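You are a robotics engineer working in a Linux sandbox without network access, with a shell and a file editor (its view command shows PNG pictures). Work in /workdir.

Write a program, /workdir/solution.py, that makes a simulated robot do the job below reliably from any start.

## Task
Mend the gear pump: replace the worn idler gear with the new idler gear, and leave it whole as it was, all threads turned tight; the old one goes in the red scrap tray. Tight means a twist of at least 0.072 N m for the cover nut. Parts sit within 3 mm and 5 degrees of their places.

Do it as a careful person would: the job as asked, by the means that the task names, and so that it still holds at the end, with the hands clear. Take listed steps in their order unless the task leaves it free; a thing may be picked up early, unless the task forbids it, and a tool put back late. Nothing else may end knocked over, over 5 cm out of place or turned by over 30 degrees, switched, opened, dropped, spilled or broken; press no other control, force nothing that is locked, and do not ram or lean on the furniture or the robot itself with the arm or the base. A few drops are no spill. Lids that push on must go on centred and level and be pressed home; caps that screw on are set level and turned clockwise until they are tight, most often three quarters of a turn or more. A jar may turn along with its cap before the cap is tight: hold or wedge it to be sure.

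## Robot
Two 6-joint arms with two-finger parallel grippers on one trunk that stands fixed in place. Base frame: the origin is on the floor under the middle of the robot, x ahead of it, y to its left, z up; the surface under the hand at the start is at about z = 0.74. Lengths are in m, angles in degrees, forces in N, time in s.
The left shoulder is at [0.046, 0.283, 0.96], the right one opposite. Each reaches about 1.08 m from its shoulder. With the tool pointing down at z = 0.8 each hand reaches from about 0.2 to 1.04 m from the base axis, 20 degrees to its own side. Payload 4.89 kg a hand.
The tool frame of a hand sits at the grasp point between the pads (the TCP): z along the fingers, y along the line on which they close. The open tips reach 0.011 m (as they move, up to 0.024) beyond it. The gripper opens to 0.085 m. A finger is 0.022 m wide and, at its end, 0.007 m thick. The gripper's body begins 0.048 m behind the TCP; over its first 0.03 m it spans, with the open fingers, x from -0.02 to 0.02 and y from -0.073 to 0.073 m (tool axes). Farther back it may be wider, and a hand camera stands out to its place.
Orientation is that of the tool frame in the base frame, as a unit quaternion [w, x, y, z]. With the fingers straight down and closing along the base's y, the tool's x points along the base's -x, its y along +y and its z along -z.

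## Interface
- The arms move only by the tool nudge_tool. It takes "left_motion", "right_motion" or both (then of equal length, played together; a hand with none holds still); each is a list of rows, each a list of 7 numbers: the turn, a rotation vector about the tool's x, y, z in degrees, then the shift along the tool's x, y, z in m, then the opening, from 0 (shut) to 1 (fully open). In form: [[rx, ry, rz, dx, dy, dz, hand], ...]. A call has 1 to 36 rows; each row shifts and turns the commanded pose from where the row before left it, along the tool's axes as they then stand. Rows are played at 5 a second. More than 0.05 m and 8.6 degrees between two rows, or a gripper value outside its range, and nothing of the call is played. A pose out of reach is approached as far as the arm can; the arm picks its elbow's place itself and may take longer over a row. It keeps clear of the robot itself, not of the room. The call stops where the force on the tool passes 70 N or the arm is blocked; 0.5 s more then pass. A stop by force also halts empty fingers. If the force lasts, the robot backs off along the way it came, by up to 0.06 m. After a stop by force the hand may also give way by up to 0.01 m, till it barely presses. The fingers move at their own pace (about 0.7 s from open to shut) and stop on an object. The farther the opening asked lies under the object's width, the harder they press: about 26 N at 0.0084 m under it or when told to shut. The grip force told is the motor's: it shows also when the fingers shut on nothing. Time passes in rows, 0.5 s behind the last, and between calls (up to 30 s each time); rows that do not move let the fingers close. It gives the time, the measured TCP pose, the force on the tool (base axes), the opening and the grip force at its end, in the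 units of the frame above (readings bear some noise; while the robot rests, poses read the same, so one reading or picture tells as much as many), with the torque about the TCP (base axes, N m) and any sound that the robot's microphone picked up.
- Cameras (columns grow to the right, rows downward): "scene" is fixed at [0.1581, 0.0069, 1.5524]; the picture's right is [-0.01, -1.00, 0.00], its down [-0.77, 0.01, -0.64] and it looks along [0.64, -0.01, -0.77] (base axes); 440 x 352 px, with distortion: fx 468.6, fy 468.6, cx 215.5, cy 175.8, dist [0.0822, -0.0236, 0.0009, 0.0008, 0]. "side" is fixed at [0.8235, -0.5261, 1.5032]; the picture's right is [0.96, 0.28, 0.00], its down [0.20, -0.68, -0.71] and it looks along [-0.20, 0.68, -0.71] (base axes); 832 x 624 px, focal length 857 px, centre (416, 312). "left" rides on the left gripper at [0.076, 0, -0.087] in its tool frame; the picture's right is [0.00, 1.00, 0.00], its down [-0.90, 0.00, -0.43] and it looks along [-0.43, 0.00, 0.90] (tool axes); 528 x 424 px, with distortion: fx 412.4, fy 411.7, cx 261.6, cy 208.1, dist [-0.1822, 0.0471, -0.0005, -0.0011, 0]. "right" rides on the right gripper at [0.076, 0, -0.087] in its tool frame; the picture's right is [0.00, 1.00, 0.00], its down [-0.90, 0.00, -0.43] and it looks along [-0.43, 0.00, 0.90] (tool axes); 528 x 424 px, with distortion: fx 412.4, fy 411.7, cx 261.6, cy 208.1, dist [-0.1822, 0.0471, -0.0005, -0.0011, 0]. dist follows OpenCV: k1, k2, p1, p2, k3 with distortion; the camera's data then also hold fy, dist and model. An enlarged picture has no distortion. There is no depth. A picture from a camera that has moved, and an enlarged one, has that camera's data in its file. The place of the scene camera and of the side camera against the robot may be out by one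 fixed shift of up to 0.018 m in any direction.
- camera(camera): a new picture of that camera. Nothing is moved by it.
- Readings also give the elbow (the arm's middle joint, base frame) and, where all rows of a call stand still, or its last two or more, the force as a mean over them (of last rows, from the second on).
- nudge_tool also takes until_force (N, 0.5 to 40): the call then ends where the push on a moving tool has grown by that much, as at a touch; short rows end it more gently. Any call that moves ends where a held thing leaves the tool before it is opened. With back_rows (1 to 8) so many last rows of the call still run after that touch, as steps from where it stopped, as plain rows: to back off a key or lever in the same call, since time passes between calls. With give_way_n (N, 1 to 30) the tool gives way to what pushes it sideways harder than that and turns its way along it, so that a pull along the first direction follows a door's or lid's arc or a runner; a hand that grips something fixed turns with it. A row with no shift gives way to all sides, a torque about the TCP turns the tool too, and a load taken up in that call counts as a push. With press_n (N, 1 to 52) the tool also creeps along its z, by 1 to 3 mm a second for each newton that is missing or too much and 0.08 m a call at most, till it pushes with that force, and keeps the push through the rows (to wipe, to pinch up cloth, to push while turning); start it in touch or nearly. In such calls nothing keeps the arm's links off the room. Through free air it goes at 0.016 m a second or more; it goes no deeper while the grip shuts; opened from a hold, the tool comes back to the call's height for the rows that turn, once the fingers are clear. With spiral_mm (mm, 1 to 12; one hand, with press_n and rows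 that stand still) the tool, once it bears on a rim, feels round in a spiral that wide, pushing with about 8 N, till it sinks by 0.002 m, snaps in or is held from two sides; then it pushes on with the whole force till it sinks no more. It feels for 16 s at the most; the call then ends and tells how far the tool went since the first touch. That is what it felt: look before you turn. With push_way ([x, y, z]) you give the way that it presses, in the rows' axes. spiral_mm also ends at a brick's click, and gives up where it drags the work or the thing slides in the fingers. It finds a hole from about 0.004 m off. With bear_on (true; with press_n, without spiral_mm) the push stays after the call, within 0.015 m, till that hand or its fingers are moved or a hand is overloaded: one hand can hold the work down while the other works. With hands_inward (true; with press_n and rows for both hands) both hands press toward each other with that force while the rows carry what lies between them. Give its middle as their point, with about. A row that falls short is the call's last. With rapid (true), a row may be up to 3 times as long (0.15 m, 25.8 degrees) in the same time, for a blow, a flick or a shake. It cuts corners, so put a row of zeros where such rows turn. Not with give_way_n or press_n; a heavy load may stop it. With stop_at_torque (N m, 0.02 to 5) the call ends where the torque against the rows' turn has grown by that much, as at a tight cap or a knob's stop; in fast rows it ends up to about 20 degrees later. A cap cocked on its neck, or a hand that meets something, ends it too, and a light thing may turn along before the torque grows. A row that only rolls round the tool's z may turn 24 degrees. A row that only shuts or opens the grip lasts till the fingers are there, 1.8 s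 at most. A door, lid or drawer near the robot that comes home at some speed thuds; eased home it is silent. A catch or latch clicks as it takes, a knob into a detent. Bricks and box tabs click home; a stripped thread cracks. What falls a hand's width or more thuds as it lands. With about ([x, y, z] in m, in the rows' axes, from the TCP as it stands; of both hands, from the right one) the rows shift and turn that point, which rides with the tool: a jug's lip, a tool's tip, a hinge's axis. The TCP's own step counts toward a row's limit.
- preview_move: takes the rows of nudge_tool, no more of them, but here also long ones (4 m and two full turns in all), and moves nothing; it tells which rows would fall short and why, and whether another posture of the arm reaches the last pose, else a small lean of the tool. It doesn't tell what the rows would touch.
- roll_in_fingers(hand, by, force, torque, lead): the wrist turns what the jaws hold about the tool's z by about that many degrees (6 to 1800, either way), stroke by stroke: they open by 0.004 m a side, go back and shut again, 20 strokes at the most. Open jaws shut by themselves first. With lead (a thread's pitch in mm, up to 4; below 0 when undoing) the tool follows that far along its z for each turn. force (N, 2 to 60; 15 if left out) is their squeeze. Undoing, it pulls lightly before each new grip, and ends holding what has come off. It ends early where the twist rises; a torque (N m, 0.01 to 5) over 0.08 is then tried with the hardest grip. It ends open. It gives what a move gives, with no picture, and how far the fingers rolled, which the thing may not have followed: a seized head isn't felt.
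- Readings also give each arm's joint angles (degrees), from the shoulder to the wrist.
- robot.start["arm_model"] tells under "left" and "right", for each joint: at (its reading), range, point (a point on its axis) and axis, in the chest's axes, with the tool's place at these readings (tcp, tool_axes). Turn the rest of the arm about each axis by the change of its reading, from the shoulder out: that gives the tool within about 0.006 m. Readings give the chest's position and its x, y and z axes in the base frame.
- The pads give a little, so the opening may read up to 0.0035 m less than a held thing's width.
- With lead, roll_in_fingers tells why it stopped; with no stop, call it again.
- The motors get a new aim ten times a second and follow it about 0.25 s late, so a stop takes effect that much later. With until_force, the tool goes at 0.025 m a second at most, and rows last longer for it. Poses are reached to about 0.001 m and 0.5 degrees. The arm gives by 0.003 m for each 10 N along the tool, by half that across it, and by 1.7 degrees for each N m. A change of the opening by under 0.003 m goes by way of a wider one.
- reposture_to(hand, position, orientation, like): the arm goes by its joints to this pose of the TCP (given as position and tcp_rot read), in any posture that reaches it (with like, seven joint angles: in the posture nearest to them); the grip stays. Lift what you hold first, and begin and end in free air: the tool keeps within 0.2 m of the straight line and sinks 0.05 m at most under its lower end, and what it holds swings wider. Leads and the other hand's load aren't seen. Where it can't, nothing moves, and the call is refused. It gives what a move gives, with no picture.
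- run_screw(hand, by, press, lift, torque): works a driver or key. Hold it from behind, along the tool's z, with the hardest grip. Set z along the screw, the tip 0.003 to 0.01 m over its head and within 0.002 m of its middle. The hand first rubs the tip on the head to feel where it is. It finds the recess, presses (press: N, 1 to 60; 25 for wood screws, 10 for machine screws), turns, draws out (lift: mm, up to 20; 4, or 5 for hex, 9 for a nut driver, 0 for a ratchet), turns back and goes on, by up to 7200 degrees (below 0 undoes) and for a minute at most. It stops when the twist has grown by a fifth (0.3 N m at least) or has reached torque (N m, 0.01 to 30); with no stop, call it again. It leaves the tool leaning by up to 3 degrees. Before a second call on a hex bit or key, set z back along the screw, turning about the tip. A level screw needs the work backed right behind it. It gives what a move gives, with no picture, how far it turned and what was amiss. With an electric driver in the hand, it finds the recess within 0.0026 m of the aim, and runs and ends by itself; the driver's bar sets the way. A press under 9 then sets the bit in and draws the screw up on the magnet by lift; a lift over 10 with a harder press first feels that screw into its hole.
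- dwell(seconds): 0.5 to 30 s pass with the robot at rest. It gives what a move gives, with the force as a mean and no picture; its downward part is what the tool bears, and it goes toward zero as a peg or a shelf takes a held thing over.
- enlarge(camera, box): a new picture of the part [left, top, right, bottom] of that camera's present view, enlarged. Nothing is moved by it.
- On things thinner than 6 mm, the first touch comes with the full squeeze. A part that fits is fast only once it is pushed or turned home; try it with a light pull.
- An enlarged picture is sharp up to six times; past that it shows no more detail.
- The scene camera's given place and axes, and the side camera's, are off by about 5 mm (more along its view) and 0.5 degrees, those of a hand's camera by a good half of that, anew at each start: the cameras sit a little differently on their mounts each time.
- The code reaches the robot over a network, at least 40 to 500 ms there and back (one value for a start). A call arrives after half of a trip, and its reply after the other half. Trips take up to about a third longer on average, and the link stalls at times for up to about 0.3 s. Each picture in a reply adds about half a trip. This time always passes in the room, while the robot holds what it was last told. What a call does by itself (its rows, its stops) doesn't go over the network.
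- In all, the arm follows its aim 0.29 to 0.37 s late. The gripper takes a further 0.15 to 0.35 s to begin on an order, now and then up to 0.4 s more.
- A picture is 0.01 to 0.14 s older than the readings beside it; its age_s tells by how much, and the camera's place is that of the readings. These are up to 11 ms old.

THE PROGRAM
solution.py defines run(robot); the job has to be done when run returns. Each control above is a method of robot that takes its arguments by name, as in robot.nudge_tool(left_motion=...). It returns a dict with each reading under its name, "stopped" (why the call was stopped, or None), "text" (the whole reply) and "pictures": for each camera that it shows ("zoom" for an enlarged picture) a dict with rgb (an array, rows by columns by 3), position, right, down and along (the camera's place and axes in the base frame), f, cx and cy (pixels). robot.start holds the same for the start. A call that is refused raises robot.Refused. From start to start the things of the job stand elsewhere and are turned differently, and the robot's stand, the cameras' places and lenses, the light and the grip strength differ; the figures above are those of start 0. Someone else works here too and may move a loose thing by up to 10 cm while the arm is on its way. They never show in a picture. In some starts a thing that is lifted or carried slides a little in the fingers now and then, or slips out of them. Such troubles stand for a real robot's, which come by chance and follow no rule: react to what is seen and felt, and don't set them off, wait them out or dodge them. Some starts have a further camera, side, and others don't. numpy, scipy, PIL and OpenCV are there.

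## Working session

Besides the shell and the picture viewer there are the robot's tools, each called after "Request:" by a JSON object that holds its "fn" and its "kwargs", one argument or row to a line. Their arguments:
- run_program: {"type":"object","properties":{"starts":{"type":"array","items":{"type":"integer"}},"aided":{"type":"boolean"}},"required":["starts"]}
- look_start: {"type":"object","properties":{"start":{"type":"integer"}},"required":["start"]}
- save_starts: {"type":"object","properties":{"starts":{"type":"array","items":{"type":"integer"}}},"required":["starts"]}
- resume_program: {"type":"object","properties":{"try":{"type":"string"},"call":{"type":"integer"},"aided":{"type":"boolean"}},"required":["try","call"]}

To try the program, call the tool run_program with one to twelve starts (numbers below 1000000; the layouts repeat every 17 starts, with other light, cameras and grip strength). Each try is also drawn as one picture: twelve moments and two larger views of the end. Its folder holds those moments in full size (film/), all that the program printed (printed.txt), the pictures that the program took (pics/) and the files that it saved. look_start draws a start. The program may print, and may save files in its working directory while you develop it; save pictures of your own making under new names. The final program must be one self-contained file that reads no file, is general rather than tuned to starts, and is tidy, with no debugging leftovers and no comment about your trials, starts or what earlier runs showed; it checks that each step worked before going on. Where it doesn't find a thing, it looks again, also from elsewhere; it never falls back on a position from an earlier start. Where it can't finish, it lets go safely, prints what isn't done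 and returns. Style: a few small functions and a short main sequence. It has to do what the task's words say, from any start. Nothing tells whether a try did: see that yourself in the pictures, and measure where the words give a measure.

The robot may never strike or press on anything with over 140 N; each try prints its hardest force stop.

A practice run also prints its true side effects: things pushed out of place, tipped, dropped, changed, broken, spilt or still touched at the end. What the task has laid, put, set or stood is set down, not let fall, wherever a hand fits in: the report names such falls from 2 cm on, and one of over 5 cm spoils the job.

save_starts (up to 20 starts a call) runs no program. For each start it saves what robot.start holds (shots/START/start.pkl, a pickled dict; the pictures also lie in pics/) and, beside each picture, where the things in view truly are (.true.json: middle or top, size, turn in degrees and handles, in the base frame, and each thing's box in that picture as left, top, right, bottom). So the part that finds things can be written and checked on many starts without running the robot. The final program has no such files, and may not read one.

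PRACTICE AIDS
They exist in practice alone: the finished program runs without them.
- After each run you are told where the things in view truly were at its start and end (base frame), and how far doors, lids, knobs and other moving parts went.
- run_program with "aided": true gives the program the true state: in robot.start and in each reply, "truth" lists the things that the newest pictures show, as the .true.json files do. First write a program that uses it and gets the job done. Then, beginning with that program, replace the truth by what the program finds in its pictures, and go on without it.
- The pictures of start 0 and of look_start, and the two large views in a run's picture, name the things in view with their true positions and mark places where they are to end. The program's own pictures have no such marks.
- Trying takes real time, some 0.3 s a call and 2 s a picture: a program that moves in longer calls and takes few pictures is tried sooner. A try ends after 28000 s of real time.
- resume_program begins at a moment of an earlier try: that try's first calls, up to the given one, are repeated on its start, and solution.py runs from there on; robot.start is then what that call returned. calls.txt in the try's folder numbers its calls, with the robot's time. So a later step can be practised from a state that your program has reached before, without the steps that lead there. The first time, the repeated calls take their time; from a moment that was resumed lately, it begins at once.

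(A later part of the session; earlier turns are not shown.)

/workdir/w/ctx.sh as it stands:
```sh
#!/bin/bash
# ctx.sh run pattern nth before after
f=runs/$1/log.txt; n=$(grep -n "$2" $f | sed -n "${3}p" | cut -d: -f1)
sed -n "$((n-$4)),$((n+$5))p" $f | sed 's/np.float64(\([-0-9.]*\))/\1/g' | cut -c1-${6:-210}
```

View /workdir/w/m.png

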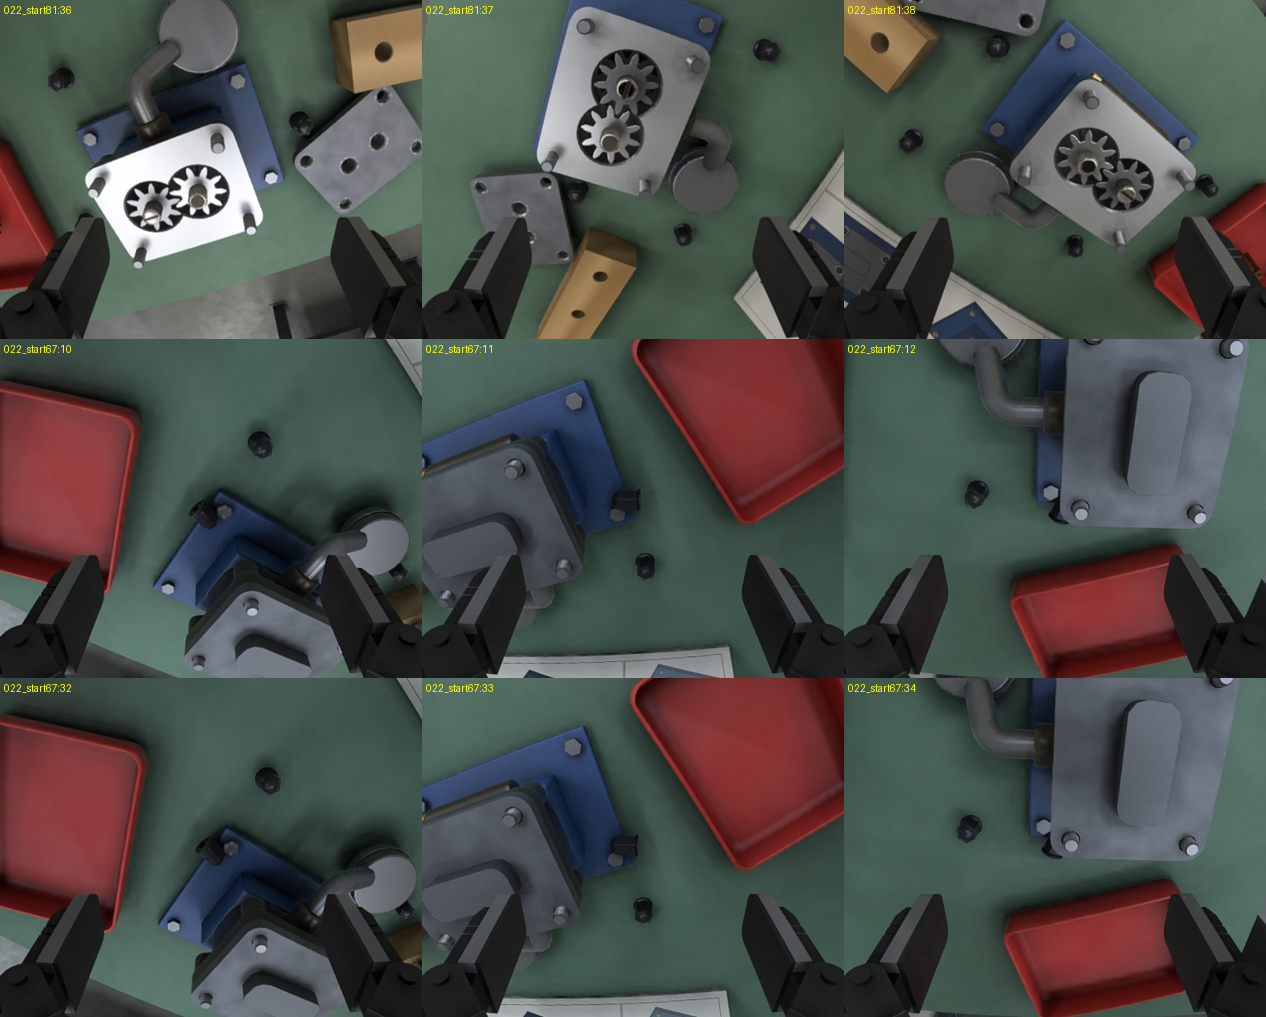

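```bash
cd /workdir && w/ctx.sh 022_start79 "provoked drop take_off nut 3" 1 0 26 150 | tail -14; grep -n "^13[0-9] \|^14[0-9] " runs/022_start79/calls.txt | head -20 | tr '\n' ';'
```

```text
      #111 t=282.4 n=11 p=[660.7 481.5 885.2] yaw=-127.8 lean=[0.2 0.2] w=22.3 g=0.1 F=[0.0, -0.1, 0.22] T=-0.01  
      #112 t=283.7 n=3 p=[660.4 480.9 858.6] yaw=-127.8 lean=[0.2 0.2] w=22.3 g=0.1 F=[0.33, 0.06, -0.11] T=0.0  
  > hold nut 3 <-128 0> 0.013 0
      #113 t=285.0 n=1 p=[659.5 481.3 858.6] yaw=-128.2 lean=[-0.1 -0.1] w=12.7 g=30.7 F=[-1.43, 1.18, 0.18] T=0.03  
  = held [ 0.8  0.  16.6]
      #114 t=288.4 n=13 p=[660.4 481.9 859.4] yaw=168.7 lean=[-0.1  0.1] w=12.7 g=30.9 F=[-0.7, 0.4, -0.1] T=0.01  
      #115 t=289.8 n=7 p=[660.4 481.9 859.4] yaw=168.7 lean=[-0.1  0.1] w=12.7 g=31.0 F=[-0.4, 0.2, -0.6] T=0.0 {'until_force': 8} 
      #116 t=294.3 n=17 p=[660.1 481.5 859.4] yaw=-131.3 lean=[-0.2  0.1] w=22.3 g=0.0 F=[0.05, -0.08, -0.23] T=-0.01  
  > hold nut 3 <-131 0> 0.013 0
      #117 t=295.9 n=1 p=[659.8 481.6 859.3] yaw=-131.3 lean=[-0.2  0.2] w=13.0 g=30.9 F=[-0.89, 0.68, 0.14] T=0.0  
  = held [ 0.4  0.  16.6]
      #118 t=299.2 n=13 p=[660.  481.9 860.2] yaw=168.6 lean=[ 0.2 -0.3] w=13.1 g=30.8 F=[0.5, 2.6, 0.2] T=0.01  
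      #119 t=300.6 n=7 p=[660.  482.  860.2] yaw=168.6 lean=[-0.  -0.2] w=13.1 g=30.0 F=[-0.7, 0.9, -0.2] T=-0.01 {'until_force': 8} 
      #120 t=305.1 n=17 p=[660.4 482.1 859.1] yaw=-131.3 lean=[-0.   0.1] w=22.3 g=0.0 F=[0.22, -0.04, 0.09] T=0.02  
130:130 332.6 s nudge_tool;131:131 334.1 s nudge_tool;132:132 338.6 s nudge_tool;133:133 339.9 s nudge_tool;134:134 343.4 s nudge_tool;135:135 344.9 s nudge_tool;136:136 349.4 s nudge_tool;137:137 350.9 s nudge_tool;138:138 354.2 s nudge_tool;139:139 355.6 s nudge_tool;140:140 360.1 s nudge_tool;141:141 361.4 s nudge_tool;142:142 364.7 s nudge_tool;143:143 366.1 s nudge_tool;144:144 367.7 s nudge_tool;145:145 369.0 s nudge_tool;146:146 370.3 s nudge_tool;147:147 374.6 s nudge_tool;148:148 374.7 s camera;149:149 377.1 s nudge_tool;
```

```bash
cd /workdir && ls && wc -l src/*.py && cat src/10_arm.py
```

```text
__pycache__
log.txt
pics
runs
shots
solution.py
src
start0
w
  219 src/10_arm.py
  216 src/20_picture.py
  177 src/30_parts.py
  262 src/40_scene.py
  186 src/50_hand.py
  117 src/60_job.py
 1177 total
"""Mend the gear pump: nuts and cover off, idler gear swapped, cover and nuts on again."""
import cv2
import numpy as np
from scipy import ndimage
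from scipy.optimize import least_squares
from scipy.spatial.transform import Rotation

UP = np.array([0.0, 0.0, 1.0])
FULL_OPENING = 0.085
TIP = 0.0238  # how far the nearly shut fingertips reach beyond the TCP
PITCH = 0.00125


class Failed(Exception):
    """A step that could not be done."""


class Dropped(Failed):
    """A part has slipped out of the fingers."""


def spin(degrees):
    return turn_by(np.radians(degrees) * UP)


def turn_by(vector):
    return cv2.Rodrigues(np.array(vector, float))[0]


def turn_of(matrix):
    return Rotation.from_matrix(matrix).as_rotvec()


def wrap(degrees, period=360.0):
    return (degrees + period / 2) % period - period / 2


def unit(vector):
    return vector / max(np.linalg.norm(vector), 1e-12)


def at_height(point, z):
    return np.array([point[0], point[1], z])


def yaw_of(way):
    return np.degrees(np.arctan2(way[1], way[0]))


def pointing_down(yaw, lean=(0.0, 0.0, 0.0)):
    """Tool axes with the fingers down and the camera behind the direction yaw."""
    return turn_by(lean) @ spin(yaw) @ np.diag([-1.0, 1.0, -1.0])


def yaw_and_lean(axes):
    lean = unit(np.cross(-UP, axes[:, 2])) * np.arccos(np.clip(-axes[2, 2], -1, 1))
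    return yaw_of(-turn_by(-lean) @ axes[:, 0]), lean


class Arm:
    """One arm: its readings, the pose last commanded, and straight moves."""

    def __init__(self, robot, side):
        self.robot, self.side = robot, side
        self.read(robot.start)
        self.aim, self.aim_axes, self.opening = self.position, self.axes, 1.0
        self.holding = False
        model = robot.start["arm_model"][side]
        joints = np.array(model["point"]) + robot.start["chest position"]
        tcp = np.array(model["tcp"]) + robot.start["chest position"]
        across = np.array(model["axis"][1])
        links = np.diff(joints[[1, 3, 4]], axis=0)
        self.shoulder = joints[0]
        self.offset = (tcp - joints[0]) @ across
        self.span = np.linalg.norm(links - np.outer(links @ across, across), axis=1).sum()
        self.hand_length = (tcp - joints[5]) @ self.axes[:, 2]
        self.wrist_length = np.linalg.norm(np.cross(tcp - joints[5], self.axes[:, 2]))

    def read(self, reply):
        def get(name):
            return reply[f"{self.side}_{name}"]

        self.position = np.array(get("position"))
        self.axes = Rotation.from_quat(np.roll(get("tcp_rot"), -1)).as_matrix()
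        self.width = get("gripper_width")
        self.force = np.array(reply.get(f"{self.side}_mean force", get("wrist_force")))
        self.twist = get("ft_torque")[2]
        self.stopped = "at the end of its reach" if "out of reach" in reply["text"] else reply["stopped"]

    def heading(self, point):
        """The yaw at which the last joint is in the middle of its range."""
        x, y = (point - self.shoulder)[:2]
        return np.degrees(np.arctan2(y, x) - np.arcsin(np.clip(self.offset / np.hypot(x, y), -1, 1)))

    def nearest_yaw(self, point, yaw, period, wanted=0.0):
        """Of the yaws alike by period, the one nearest to heading + wanted."""
        middle = self.heading(point) + wanted
        return middle + wrap(yaw - middle, period)

    def forearm(self, point, axes):
        """For a pose of the tool: where the wrist joins the forearm, and the yaw of the arm."""
        wrist = point - axes[:, 2] * self.hand_length
        yaw = self.heading(wrist)
        return wrist - unit(np.cross(axes[:, 2], spin(yaw)[:, 1])) * self.wrist_length, yaw

    def reaches(self, point, axes):
        end, yaw = self.forearm(point, axes)
        out, _, up = (end - self.shoulder) @ spin(yaw)
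        roll = wrap(yaw_and_lean(axes)[0] - yaw)
        return abs(roll) < 160 and out > 0.07 and 0.19 < np.hypot(out, up) < self.span - 0.012

    def underside(self, point, axes):
        """For a pose of the tool: points under the forearm's end, which stands out to the arm's own side."""
        end, yaw = self.forearm(point, axes)
        points = [(x, y, z) for x, z in ((-0.04, -0.03), (0, -0.048), (0.04, -0.03))
                  for y in np.arange(-0.05, 0.2, 0.03) * -np.sign(self.offset)]
        return end + points @ spin(yaw).T

    def lean(self, point, degrees):
        """A lean that brings the wrist nearer to the shoulder."""
        return -np.radians(degrees) * spin(self.heading(point))[:, 1]

    def play(self, rows, **options):
        """Play rows of [turn, shift, opening]; tells whether they all ran."""
        rows = [[float(value) for value in row] for row in rows]
        for first in range(0, len(rows), 36):
            part = rows[first:first + 36]
            try:
                self.read(self.robot.nudge_tool(**{f"{self.side}_motion": part}, **options))
            except self.robot.Refused as refusal:
                raise Failed(f"a move was refused: {refusal}")
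            if self.stopped or "press_n" in options:
                self.aim, self.aim_axes = self.position, self.aim_axes if "until_force" in options else self.axes
            else:
                for row in part:
                    self.aim = self.aim + self.aim_axes @ row[3:6]
                    self.aim_axes = self.aim_axes @ turn_by(np.radians(row[:3]))
            if self.holding and (self.width < 0.006 or "left the tool" in (self.stopped or "")):
                self.holding = False
                raise Dropped("it slipped out of the fingers")
            if self.stopped:
                return False
        return True

    def rows_to(self, point, axes):
        def unwound(place, tool):
            yaw, lean = yaw_and_lean(tool)
            return self.nearest_yaw(place - tool[:, 2] * self.hand_length, yaw, 360), lean

        (yaw0, lean0), (yaw1, lean1) = unwound(self.aim, self.aim_axes), unwound(point, axes)
        count = int(max(np.linalg.norm(point - self.aim) / 0.04, np.linalg.norm(lean1 - lean0) / 0.06)) + 1
        roll = yaw1 - yaw0 - np.clip(yaw1 - yaw0, -6 * count, 6 * count)
        rolls = [[0, 0, -roll / (abs(roll) // 23 + 1), 0, 0, 0, self.opening]] * int(abs(roll) // 23 + 1)
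        # Rolling toward the middle of the joint's range comes first, away from it last.
        roll_first = abs(yaw0 - self.heading(self.aim)) > abs(yaw1 - self.heading(point))
        yaw0, yaw1 = (yaw0 + roll, yaw1) if roll_first else (yaw0, yaw1 - roll)
        tools = [pointing_down(yaw, lean) for yaw, lean in
                 zip(np.linspace(yaw0, yaw1, count + 1), np.linspace(lean0, lean1, count + 1))]
        rows = [[*np.degrees(turn_of(a.T @ b)), *(a.T @ (point - self.aim) / count), self.opening]
                for a, b in zip(tools, tools[1:])]
        return rows if abs(roll) < 1e-6 else rolls + rows if roll_first else rows + rolls

    def still(self, count=1):
        return [[0, 0, 0, 0, 0, 0, self.opening]] * count

    def open_to(self, width):
        """The row, if one is needed, that brings the fingers to a width."""
        if width is None or abs(width / FULL_OPENING - self.opening) < 1e-6:
            return []
        self.opening = width / FULL_OPENING
        return self.still()

    def move(self, point, axes=None, width=None):
        """A straight move through free air; what it misses by corrects the next one."""
        axes = self.aim_axes if axes is None else axes
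        if not self.play(self.open_to(width) + self.rows_to(point, axes) + self.still(2)):
            raise Failed(f"the arm was {self.stopped}")
        miss = self.position - self.aim
        self.aim = self.aim + miss * (0.5 if np.linalg.norm(miss) < 0.002 else 0.85)
        self.aim_axes = turn_by(0.4 * turn_of(self.axes @ self.aim_axes.T)) @ self.aim_axes

    def settle(self, point, axes, tip=np.zeros(3)):
        """Move, and correct until a point that rides with the tool is as near as the joints allow."""
        for _ in range(4):
            self.move(point - axes @ tip, axes)
            miss = self.position + self.axes @ tip - point
            if np.hypot(*self.force[:2]) > 6:
                raise Failed("something is in the hand's way")
            if np.hypot(*miss[:2]) < 0.0006 and abs(miss[2]) < 0.0015:
                return
        if np.linalg.norm(miss) > 0.003:
            raise Failed("a place was out of reach")

    def rise(self, z):
        if self.aim[2] < z - 0.003:
            self.move(at_height(self.aim, z))

    def feel(self, z, force, slow=np.inf):
        """Go straight up or down to height z, the last stretch slowly; tells whether something stopped the tool."""
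        rows, way = [], z - self.aim[2]
        last = np.clip(way, -slow, slow)
        for stretch, step in ((way - last, 0.004), (last, 0.0015)):
            count = int(np.ceil(abs(stretch) / step))
            rows += [[0, 0, 0, *(self.aim_axes[2] * stretch / count), self.opening] for _ in range(count)]
        return not self.play(rows, until_force=force)

    def press(self, force, rows, **options):
        """Play rows while the tool creeps straight down till it pushes with a force."""
        self.play(rows, press_n=force, push_way=(-self.aim_axes[2]).tolist(), **options)

    def grip(self, width):
        self.play(self.open_to(width))

    def screw(self, degrees, width, step=24, **options):
        """Grip and turn along the thread, clockwise for degrees over 0; tells whether all of it ran."""
        count = int(np.ceil(abs(degrees) / step))
        shut = self.open_to(width)
        row = [0, 0, degrees / count, 0, 0, PITCH * degrees / 360 / count, self.opening]
        return self.play(shut + [row] * count, **options)
```

```bash
cd /workdir && cat src/20_picture.py src/30_parts.py
```

```text
# Tints are (log green/red, log green/blue), with the colour cast taken out.
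TINTS = {"bench": (0.24, 0.19), "grey": (0.02, -0.02), "blue": (0.35, -0.39),
         "red": (-1.15, 0.1), "wood": (-0.22, 0.43), "rust": (-0.45, 0.35)}


class Picture:
    """A picture with its lens and the pose of its camera."""

    def __init__(self, data):
        self.rgb = data["rgb"].astype(np.float32)
        self.position = np.array(data["position"])
        self.axes = np.array([data["right"], data["down"], data["along"]]).T
        self.focal = np.array([data["f"], data.get("fy", data["f"])])
        self.centre = np.array([data["cx"], data["cy"]])
        self.dist = np.array(data.get("dist", np.zeros(5)), float)
        logs = np.log(cv2.GaussianBlur(self.rgb, (0, 0), 1.0) + 1)
        tint = logs[..., 1:2] - logs[..., ::2]
        bench = np.array(TINTS["bench"])
        for _ in range(4):
            green = (np.linalg.norm(tint - bench, axis=2) < 0.11) & (self.rgb[..., 1] > 40)
            bench = np.median(tint[green], axis=0) if green.sum() > 500 else bench
        self.tint = (tint - bench + TINTS["bench"]).astype(np.float32)
        self.light = self.rgb.mean(axis=2) / np.median(self.rgb[green] if green.sum() > 500 else self.rgb)

    def mask(self, colour, within):
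        return (np.linalg.norm(self.tint - TINTS[colour], axis=2) < within).astype(np.float32)

    def pixels(self, points):
        seen = (points - self.position) @ self.axes
        x, y = np.moveaxis(np.clip(seen[..., :2] / np.maximum(seen[..., 2:], 0.01), -1.2, 1.2), -1, 0)
        k1, k2, p1, p2, k3 = self.dist
        r2 = x * x + y * y
        gain = 1 + r2 * (k1 + r2 * (k2 + r2 * k3)) + 2 * (p1 * y + p2 * x)
        return np.stack([x * gain + p2 * r2, y * gain + p1 * r2], axis=-1) * self.focal + self.centre

    def ray(self, pixel):
        plain = (np.array(pixel, float).reshape(1, 1, 2) - self.centre) / self.focal
        way = self.axes @ np.append(cv2.undistortPoints(plain, np.eye(3), self.dist), 1)
        return way / np.linalg.norm(way)

    def sample(self, layer, pixels, outside=np.nan):
        places = np.atleast_3d(pixels.T).T.astype(np.float32)
        values = cv2.remap(layer, places[..., 0], places[..., 1], cv2.INTER_LINEAR,
                           borderMode=cv2.BORDER_CONSTANT, borderValue=(outside,) * 3)
        return values.reshape(pixels.shape[:-1] + layer.shape[2:])

    def at(self, layer, points, outside=np.nan):
        return self.sample(layer, self.pixels(points), outside)


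def grid(centre, cells, pitch):
    """A level square of points round centre, cells to each side."""
    x, y = np.meshgrid(*[np.arange(-cells, cells + 1) * pitch] * 2)
    return centre + np.stack([x, y, 0 * x], axis=-1)


class Outline:
    """A level edge of a part: points on it, and the way out of the part at each."""

    def __init__(self, corners, z, spacing=0.001):
        corners = np.array(corners, float)
        points, normals = [], []
        for start, end in zip(corners, np.roll(corners, -1, axis=0)):
            length = np.linalg.norm(end - start)
            count = max(round(length / spacing), 1)
            points += [[*(start + (end - start) * (k + 0.5) / count), z] for k in range(count)]
            normals += [[(end - start)[1] / length, (start - end)[0] / length, 0]] * count
        self.points, self.normals, self.z = np.array(points), np.array(normals), z


def arc(x, y, radius, first, last, count):
    angles = np.radians(np.linspace(first, last, count))
    return [(x + radius * np.cos(a), y + radius * np.sin(a)) for a in angles]


def rounded(length, width, radius):
    x, y = length / 2 - radius, width / 2 - radius
    return [point for k, (a, b) in enumerate([(x, y), (-x, y), (-x, -y), (x, -y)])
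            for point in arc(a, b, radius, 90 * k, 90 * k + 90, 7)]


def edge_field(image):
    """The way across the edge at each pixel, its angle doubled so that both sides count alike."""
    image = cv2.GaussianBlur(np.log(image + 10), (0, 0), 0.8)
    slope = np.nan_to_num((np.gradient(image, axis=1) + 1j * np.gradient(image, axis=0)) ** 2)
    field = slope.sum(axis=2) / (np.abs(slope).sum(axis=2) + 0.002)
    return np.dstack([field.real, field.imag]).astype(np.float32)


def correlate(field, offsets, ways, size):
    """How well edges at these offsets, with these doubled ways, lie on the field at each shift."""
    cells = np.round(offsets).astype(int) + size
    template = np.zeros((2 * size + 1, 2 * size + 1, 2), np.float32)
    np.add.at(template, (cells[:, 1], cells[:, 0]), np.c_[ways.real, ways.imag])
    return cv2.matchTemplate(field, template, cv2.TM_CCORR)


def match(picture, shape, around, radius, yaws, pitch=0.001):
    """Search round a point for a level part; gives its place, yaw and a score up to 1."""
    reach, scores = int(radius / pitch), 0
    for outline in shape:
        size = int(np.linalg.norm(outline.points[:, :2], axis=1).max() / pitch) + 2
        field = edge_field(picture.at(picture.rgb, grid(around + outline.z * UP, reach + size, pitch)))
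        layers = [correlate(field, outline.points @ turn.T / pitch, (outline.normals @ turn.T @ [1, 1j, 0]) ** 2, size)
                  for turn in map(spin, yaws)]
        scores = scores + np.array(layers) / sum(len(other.points) for other in shape)
    turn, row, column = np.unravel_index(scores.argmax(), scores.shape)
    return around + np.array([column - reach, row - reach, 0]) * pitch, yaws[turn], scores.max()


def search(pictures, edges, around, poses, pitch, others):
    """Search 30 cells round a point, not at others, for a part in some poses; gives a score, middle and axes."""
    shifts = np.mgrid[-30:31, -30:31, -30:31].reshape(3, -1).T * pitch
    for other in others:
        shifts = shifts[np.linalg.norm(around + shifts - other, axis=1) > 0.01]
    size, views = int(0.031 / pitch), []

    def cells(points, plane, toward, distance):
        return points @ plane.T * (distance / (distance - points @ toward) / pitch)[:, None]

    for picture in pictures:
        toward = unit(picture.position - around)
        right = unit(np.cross(picture.axes[:, 1], toward))
        view = np.array([right, np.cross(toward, right)]), toward, np.linalg.norm(picture.position - around)
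        field = edge_field(picture.at(picture.rgb, around + grid(0, 55 + size, pitch)[..., :2] @ view[0]))
        column, row = np.clip(np.round(cells(shifts, *view)).astype(int) + 55, 0, 110).T
        views.append((view, field, row * 111 + column))
    results = []
    for axes in poses:
        scores = 0
        for view, field, index in views:
            points, along = edges(view[1] @ axes)
            ways = along @ axes.T @ view[0].T @ [1j, -1]
            ways = ways ** 2 / (abs(ways) + 1e-9) / abs(ways).sum()
            scores = scores + correlate(field, cells(points @ axes.T, *view), ways, size).ravel()[index]
        results.append((scores.max() / len(views), around + shifts[scores.argmax()], axes))
    return max(results, key=lambda result: result[0])


def nearest_edges(picture, points, normals, reach):
    """For points of an outline: which have an edge near, its pixel, and the way across it."""
    pixels = picture.pixels(points)
    along = picture.pixels(points + 1e-4 * np.cross(UP, normals)) - pixels
    along /= np.linalg.norm(along, axis=1, keepdims=True) + 1e-12
    across = along[:, ::-1] * [1, -1]
    steps = np.arange(-reach - 1, reach + 1.1, 0.5)
    line = pixels[:, None] + steps[:, None] * across[:, None]
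    colours = sum(picture.sample(picture.rgb, line + k * along[:, None]) for k in (-1, 0, 1)) / 3
    slope = np.linalg.norm(colours[:, 2:] - colours[:, :-2], axis=2)
    slope = np.nan_to_num(ndimage.gaussian_filter1d(slope, 1.0, axis=1))
    before, here, after = slope[:, :-2], slope[:, 1:-1], slope[:, 2:]
    crests = here * (here > before) * (here >= after) * np.exp(-(steps[2:-2] / reach) ** 2)
    best = np.arange(len(points)), crests.argmax(axis=1)
    between = 0.25 * (before - after)[best] / np.minimum((before - 2 * here + after)[best], -1e-6)
    found = crests[best] > 4
    return found, (pixels + (steps[2:-2][best[1]] + between)[:, None] * across)[found], across[found]


def fit(pictures, shape, guesses, spread):
    """Fit a part's outlines to the pictures' edges, from one (place, yaw) guess a picture.

    Unknown are the part's shift and turn and, where spread goes on, the camera's on its mount;
    spread tells how far each may be out. Gives the place, the axes and the share of edges met.
    """
    points, normals = np.vstack([o.points for o in shape]), np.vstack([o.normals for o in shape])
    poses = [(place, spin(yaw)) for place, yaw in guesses]
    (start, level), spread = poses[0], np.pad(spread, (0, 12 - len(spread)))
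    mounts, values = [(picture.position, picture.axes) for picture in pictures], np.zeros(np.count_nonzero(spread))

    def apply(values):
        change = np.zeros(12)
        change[spread > 0] = values * spread[spread > 0]
        for picture, (position, axes) in zip(pictures, mounts):
            picture.position, picture.axes = position + axes @ change[6:9], axes @ turn_by(change[9:])
        return start + change[:3], level @ turn_by(change[3:6])

    def misses(values):
        place, axes = apply(values)
        return np.concatenate([((picture.pixels(place + points[found] @ axes.T) - pixels) * across).sum(axis=1)
                               for picture, (found, pixels, across) in zip(pictures, edges)] + [0.4 * values])

    for reach in (3, 2, 2):
        edges = [nearest_edges(picture, place + points @ axes.T, normals @ axes.T, reach)
                 for picture, (place, axes) in zip(pictures, poses)]
        values = least_squares(misses, values, loss="cauchy", f_scale=0.4).x
        poses = [apply(values)] * len(pictures)
    return *poses[0], (np.abs(misses(values)) < 0.8).sum() / len(points) / len(pictures)


def locate(pictures, shape, around, radius, yaws, tilt=0.0):
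    """The place and axes of a nearly level part near a point, or None."""
    matches = [match(picture, shape, around, radius, yaws) for picture in pictures]
    if min(score for *_, score in matches) < 0.25:
        return None
    place, axes, share = fit(pictures, shape, [found[:2] for found in matches], [0.003, 0.003, 0.005, tilt, tilt, 0.1])
    return (place, axes) if share > 0.45 else None


def peaks(points, votes, least, apart):
    """The points at which the votes peak, the highest first."""
    peak = (votes == ndimage.maximum_filter(votes, apart)) & (votes > least)
    return list(points[peak][np.argsort(-votes[peak])])


def largest(mask):
    labels, _ = ndimage.label(mask)
    return labels == 1 + np.bincount(labels.ravel(), minlength=2)[1:].argmax()


def filled(mask):
    hull = np.zeros(mask.shape, np.uint8)
    if mask.any():
        cv2.fillConvexPoly(hull, cv2.convexHull(cv2.findNonZero(mask.astype(np.uint8))), 1)
    return hull > 0


# The parts. Heights count from a part's foot; the pump's x runs along its cover's long side.
BENCH_HEIGHT = 0.74
BODY_TOP, COVER_TOP, BLOCK_TOP, TRAY_FLOOR = 0.078, 0.086, 0.036, 0.004
STUDS = [(0.04, 0.03), (-0.04, -0.03), (0.04, -0.03), (-0.04, 0.03)]
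THREAD = 0.0069  # how high a nut stands where its thread begins
POCKET = 0.0155  # from the pump's middle to either gear's
TEETH_TOP, SHAFT = 0.04, 0.012
TOOTH = [(0.0112, -0.00215), (0.0153, -0.00195), (0.0184, -0.0007)]
TOOTH += [(radius, -side) for radius, side in TOOTH[::-1]]
TEETH = [spin(36 * k)[:2, :2] @ point for k in range(10) for point in TOOTH]
PHASES, END_OVER_END = np.arange(0, 36, 3), np.diag([1, -1, -1])
MOST_LEAN = 0.9  # how far the hand may lean over the bench, in radians


def cover_shape(foot):
    return [Outline(rounded(0.1002, 0.0802, 0.01), foot + 0.008),
            Outline(rounded(0.0544, 0.0233, 0.009), foot + 0.0188)]


COVER = cover_shape(0)
PUMP = cover_shape(BODY_TOP) + [Outline(rounded(0.1492, 0.1094, 0.0005), 0.007)]
GEAR = [Outline(TEETH, TEETH_TOP)]


def upright(axes):
    return axes[2, 2] > np.cos(np.radians(14))


def rust(picture, point):
    """The share of rust round a point."""
    return picture.at(picture.mask("rust", 0.25), grid(point, 12, 0.001), 0).mean()


class Part:
    """A loose part, with its middle and axes as last seen or left.

    At home its foot stands in the pump, turned by its phase, and the hand that holds it there by its yaw.
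    It is gripped by its width, the fingertips a gap above its ledge, and goes a depth into its home,
    turned to and fro by its play. It looks the same when turned by its period.
    """

    gap, ends, rusty = 0.001, (1,), False
    turns, leans, asides = (0, 180), np.arange(0, 0.55, 0.1), (0,)  # how the hand may stand to an upright part

    def __init__(self, name, home, phase, yaw):
        self.name, self.yaw, self.known, self.failures, self.tried = name, yaw, True, 0, []
        self.belongs(home, phase)

    def belongs(self, home, phase):
        self.home, self.phase = home, phase
        self.middle, self.axes = home + self.half * UP, spin(phase)
        self.haunts = [self.middle]  # places at which the part would not show as a change

    @property
    def foot(self):
        return self.middle - self.half * self.axes[:, 2]

    @property
    def rest(self):
        """About how high the middle is when the part rests on something as it is turned."""
        return self.half if upright(self.axes) else self.radius + 0.3 * self.half * abs(self.axes[2, 2])

    def slant(self, tool):
        """How far a hand that grips the part like this would lean with the part stood up."""
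        return np.arccos(min(max(-end * self.axes[:, 2] @ tool[:, 2] for end in self.ends), 1))

    def grips(self):
        """The ways to grip the part as it stands or lies: a ledge for the fingertips, the tool's axes and a width."""
        if upright(self.axes):
            return [(self.foot + self.axes @ spin(turn) @ [aside, 0, self.ledge],
                     self.axes @ pointing_down(turn, -lean * spin(turn)[:, 1]), self.width)
                    for turn in self.turns for lean in self.leans for aside in self.asides]
        halves = [self.radius] * 2 + [self.half] * 2 * int(abs(self.axes[2, 2]) < 0.25)  # across it, or end to end
        ways = [spin(yaw_of(self.axes[:, 2]) + turn)[:, 0] for turn in (0, 180, 90, 270)]
        return [(self.middle - self.radius * (UP + 0.4 * lean * way),
                 pointing_down(yaw_of(way) + turn, lean * np.cross(UP, way)), 2 * half)
                for way, half in zip(ways, halves) for turn in (0, 180) for lean in (0, 0.4, MOST_LEAN - 0.05)]

    def awkwardness(self, ledge, tool, width):
        """Under 1 for a grip square onto a standing part, or one by which a lying part can be stood up."""
        yaw, lean = yaw_and_lean(tool)
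        tried = sum(np.linalg.norm(ledge - place) < 0.004 and np.trace(tool.T @ axes) > 2.9 for place, axes in self.tried)
        if upright(self.axes):
            askew = abs(wrap(yaw - yaw_of(self.axes[:, 0]), min(self.period, 180))) / 10
            aside = 400 * np.linalg.norm(np.cross(ledge - self.foot, self.axes[:, 2]))
            return 60 * tried + askew + aside + 10 * np.linalg.norm(lean) + abs(wrap(yaw - self.yaw)) / 200
        slant = max(np.linalg.norm(lean), 0 if self.rusty else self.slant(tool))
        return 60 * tried + slant / MOST_LEAN + abs(tool[:, 1] @ self.axes[:, 2]) + 0.4 * (width < self.radius)


class Nut(Part):
    half, radius, size, width, ledge, depth, period, play = 0.01, 0.007, (0.02, 0.02), 0.013, 0, 0.005, 60, 6
    gap, turns, leans, asides = 0.0025, range(0, 360, 20), (0, 0.25, -0.25, 0.5, -0.5), (0, 0.0065, -0.0065)
    SKIN = np.array([(*point, z - 0.01) for radius, z, sides in
                     [(0.0087, 0.0008, 24), (0.0076, 0.017, 6), (0.0042, 0.0186, 12), (0.002, 0.0199, 6)]
                     for point in arc(0, 0, radius, 0, 360, sides + 1)])
    POSES = [spin(phase) for phase in range(0, 60, 4)]
    POSES += [spin(heading) @ turn_by([0, tilt, 0]) @ spin(phase)
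              for tilt in (1.69, 2.55) for heading in range(0, 360, 12) for phase in (0, 30)]

    def edges(self, toward):
        """The nut's outline as seen from a direction: points on it, and the way along it."""
        plane = np.linalg.svd(toward[None])[2][1:]
        corners = self.SKIN[cv2.convexHull((self.SKIN @ plane.T).astype(np.float32), returnPoints=False)[:, 0]]
        steps = (np.roll(corners, -1, axis=0) - corners) / 8
        return np.vstack([corners + (k + 0.5) * steps for k in range(8)]), np.vstack([steps] * 8)

    def see(self, pictures, around, others):
        _, middle, _ = search(pictures, self.edges, around + 0.014 * UP, self.POSES, 0.001, others)
        score, middle, axes = search(pictures, self.edges, middle, self.POSES, 0.0004, others)
        light = np.mean([picture.at(picture.light, grid(middle, 4, 0.001), 1) for picture in pictures])
        if score > 0.58 and light < 0.8:
            yield middle, axes


class Cover(Part):
    half, radius, size, width, ledge, depth, period, play = 0.004, 0.04, (0.1, 0.08), 0.023, 0.008, 0.02, 360, 1

    def see(self, pictures, around, _):
        yaws = yaw_of(self.axes[:, 0]) + np.arange(-90, 90, 3)
        for level in (0, 0.01, 0.02):
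            found = locate(pictures, COVER, around + (level - self.half) * UP, 0.045, yaws, 0.1)
            if found and upright(found[1]):
                yield found[0] + self.half * found[1][:, 2], found[1]


class Gear(Part):
    half, radius, size, width, ledge, depth, period, play = 0.026, 0.018, (0.06, 0.06), SHAFT, TEETH_TOP, 0.04, 36, 9
    ends, turns = (1, -1), range(0, 360, 36)
    RIMS = [Outline(TEETH, z, 0.002) for z in (-0.014, 0.014)]
    RIMS += [Outline(arc(0, 0, SHAFT / 2, 0, 340, 18), z, 0.002) for z in (-0.026, 0.026)]
    POSES = [spin(heading) @ turn_by([0, np.radians(tilt), 0]) @ spin(phase) for tilt in range(0, 91, 15)
             for heading in np.linspace(0, 360, 1 + int(24 * np.sin(np.radians(tilt))), endpoint=False)
             for phase in (0, 12, 24)]
    NUDGES = [turn_by(np.radians([x, y, 0])) @ spin(phase) for x in range(-12, 13, 4) for y in range(-12, 13, 4)
              for phase in range(-18, 18, 6)]

    def grips(self):
        """A gear that lies or leans may also be taken by an end of its shaft."""
        ways = [end * self.axes[:, 2] for end in self.ends if end * self.axes[2, 2] > -0.2 and not upright(self.axes)]
        return super().grips() + [(self.middle + 0.027 * way - 0.01 * UP, pointing_down(yaw_of(way) + turn), SHAFT)
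                                  for way in ways for turn in (0, 180)]

    def edges(self, toward):
        """The gear's edges that are seen from a direction: points on them, and the way along them."""
        side = unit(np.cross(UP, toward))[:2] * SHAFT / 2
        rails = [(x, y, z) for x, y in arc(0, 0, 0.0184, 0, 324, 10) for z in np.arange(-0.013, 0.014, 0.002)]
        rails += [(*(way * side), end * z) for way in (-1, 1) for end in (-1, 1) for z in np.arange(0.015, 0.026, 0.002)]
        points = np.vstack([rails] + [rim.points for rim in self.RIMS])
        along = np.vstack([[UP] * len(rails)] + [np.cross(UP, rim.normals) for rim in self.RIMS])
        x, y, z = (points + np.arange(0.003, 0.05, 0.003)[:, None, None] * toward).T
        radius, angle = np.hypot(x, y), np.radians(wrap(np.degrees(np.arctan2(y, x)), 36))
        teeth = (abs(z) < 0.014) & ((radius < 0.011) | (radius < 0.018) & (radius * abs(angle) < 0.002))
        seen = ~(teeth | (abs(z) < 0.026) & (radius < 0.0055)).any(axis=1)
        return points[seen], along[seen]

    def standing(self, pictures, around, radius=0.028):
        found = locate(pictures, GEAR, around - self.half * UP, radius, PHASES)
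        return found and (found[0] + self.half * UP, found[1])

    def any_gears(self, pictures, around, others):
        """Gears that stand at this level, on the block or in a pocket, and then one in any pose."""
        yield from filter(None, (self.standing(pictures, around + level * UP, radius)
                                 for radius in (0.028, 0.075) for level in (0, 0.024, 0.036, -0.04)))
        _, middle, axes = max((search(pictures, self.edges, around + level * UP, self.POSES, 0.001, others)
                               for level in (0.012, -0.03)), key=lambda result: result[0])
        score, middle, axes = search(pictures, self.edges, middle, axes @ self.NUDGES, 0.001, others)
        if score > 0.35:
            axes = axes if axes[2, 2] > 0 else axes @ END_OVER_END
            yield upright(axes) and self.standing(pictures, middle) or (middle, axes)

    def see(self, pictures, around, others):
        for middle, axes in self.any_gears(pictures, around, others):
            if (np.mean([rust(picture, middle + 0.012 * UP) for picture in pictures]) > 0.25) == self.rusty:
                yield middle, axes
```

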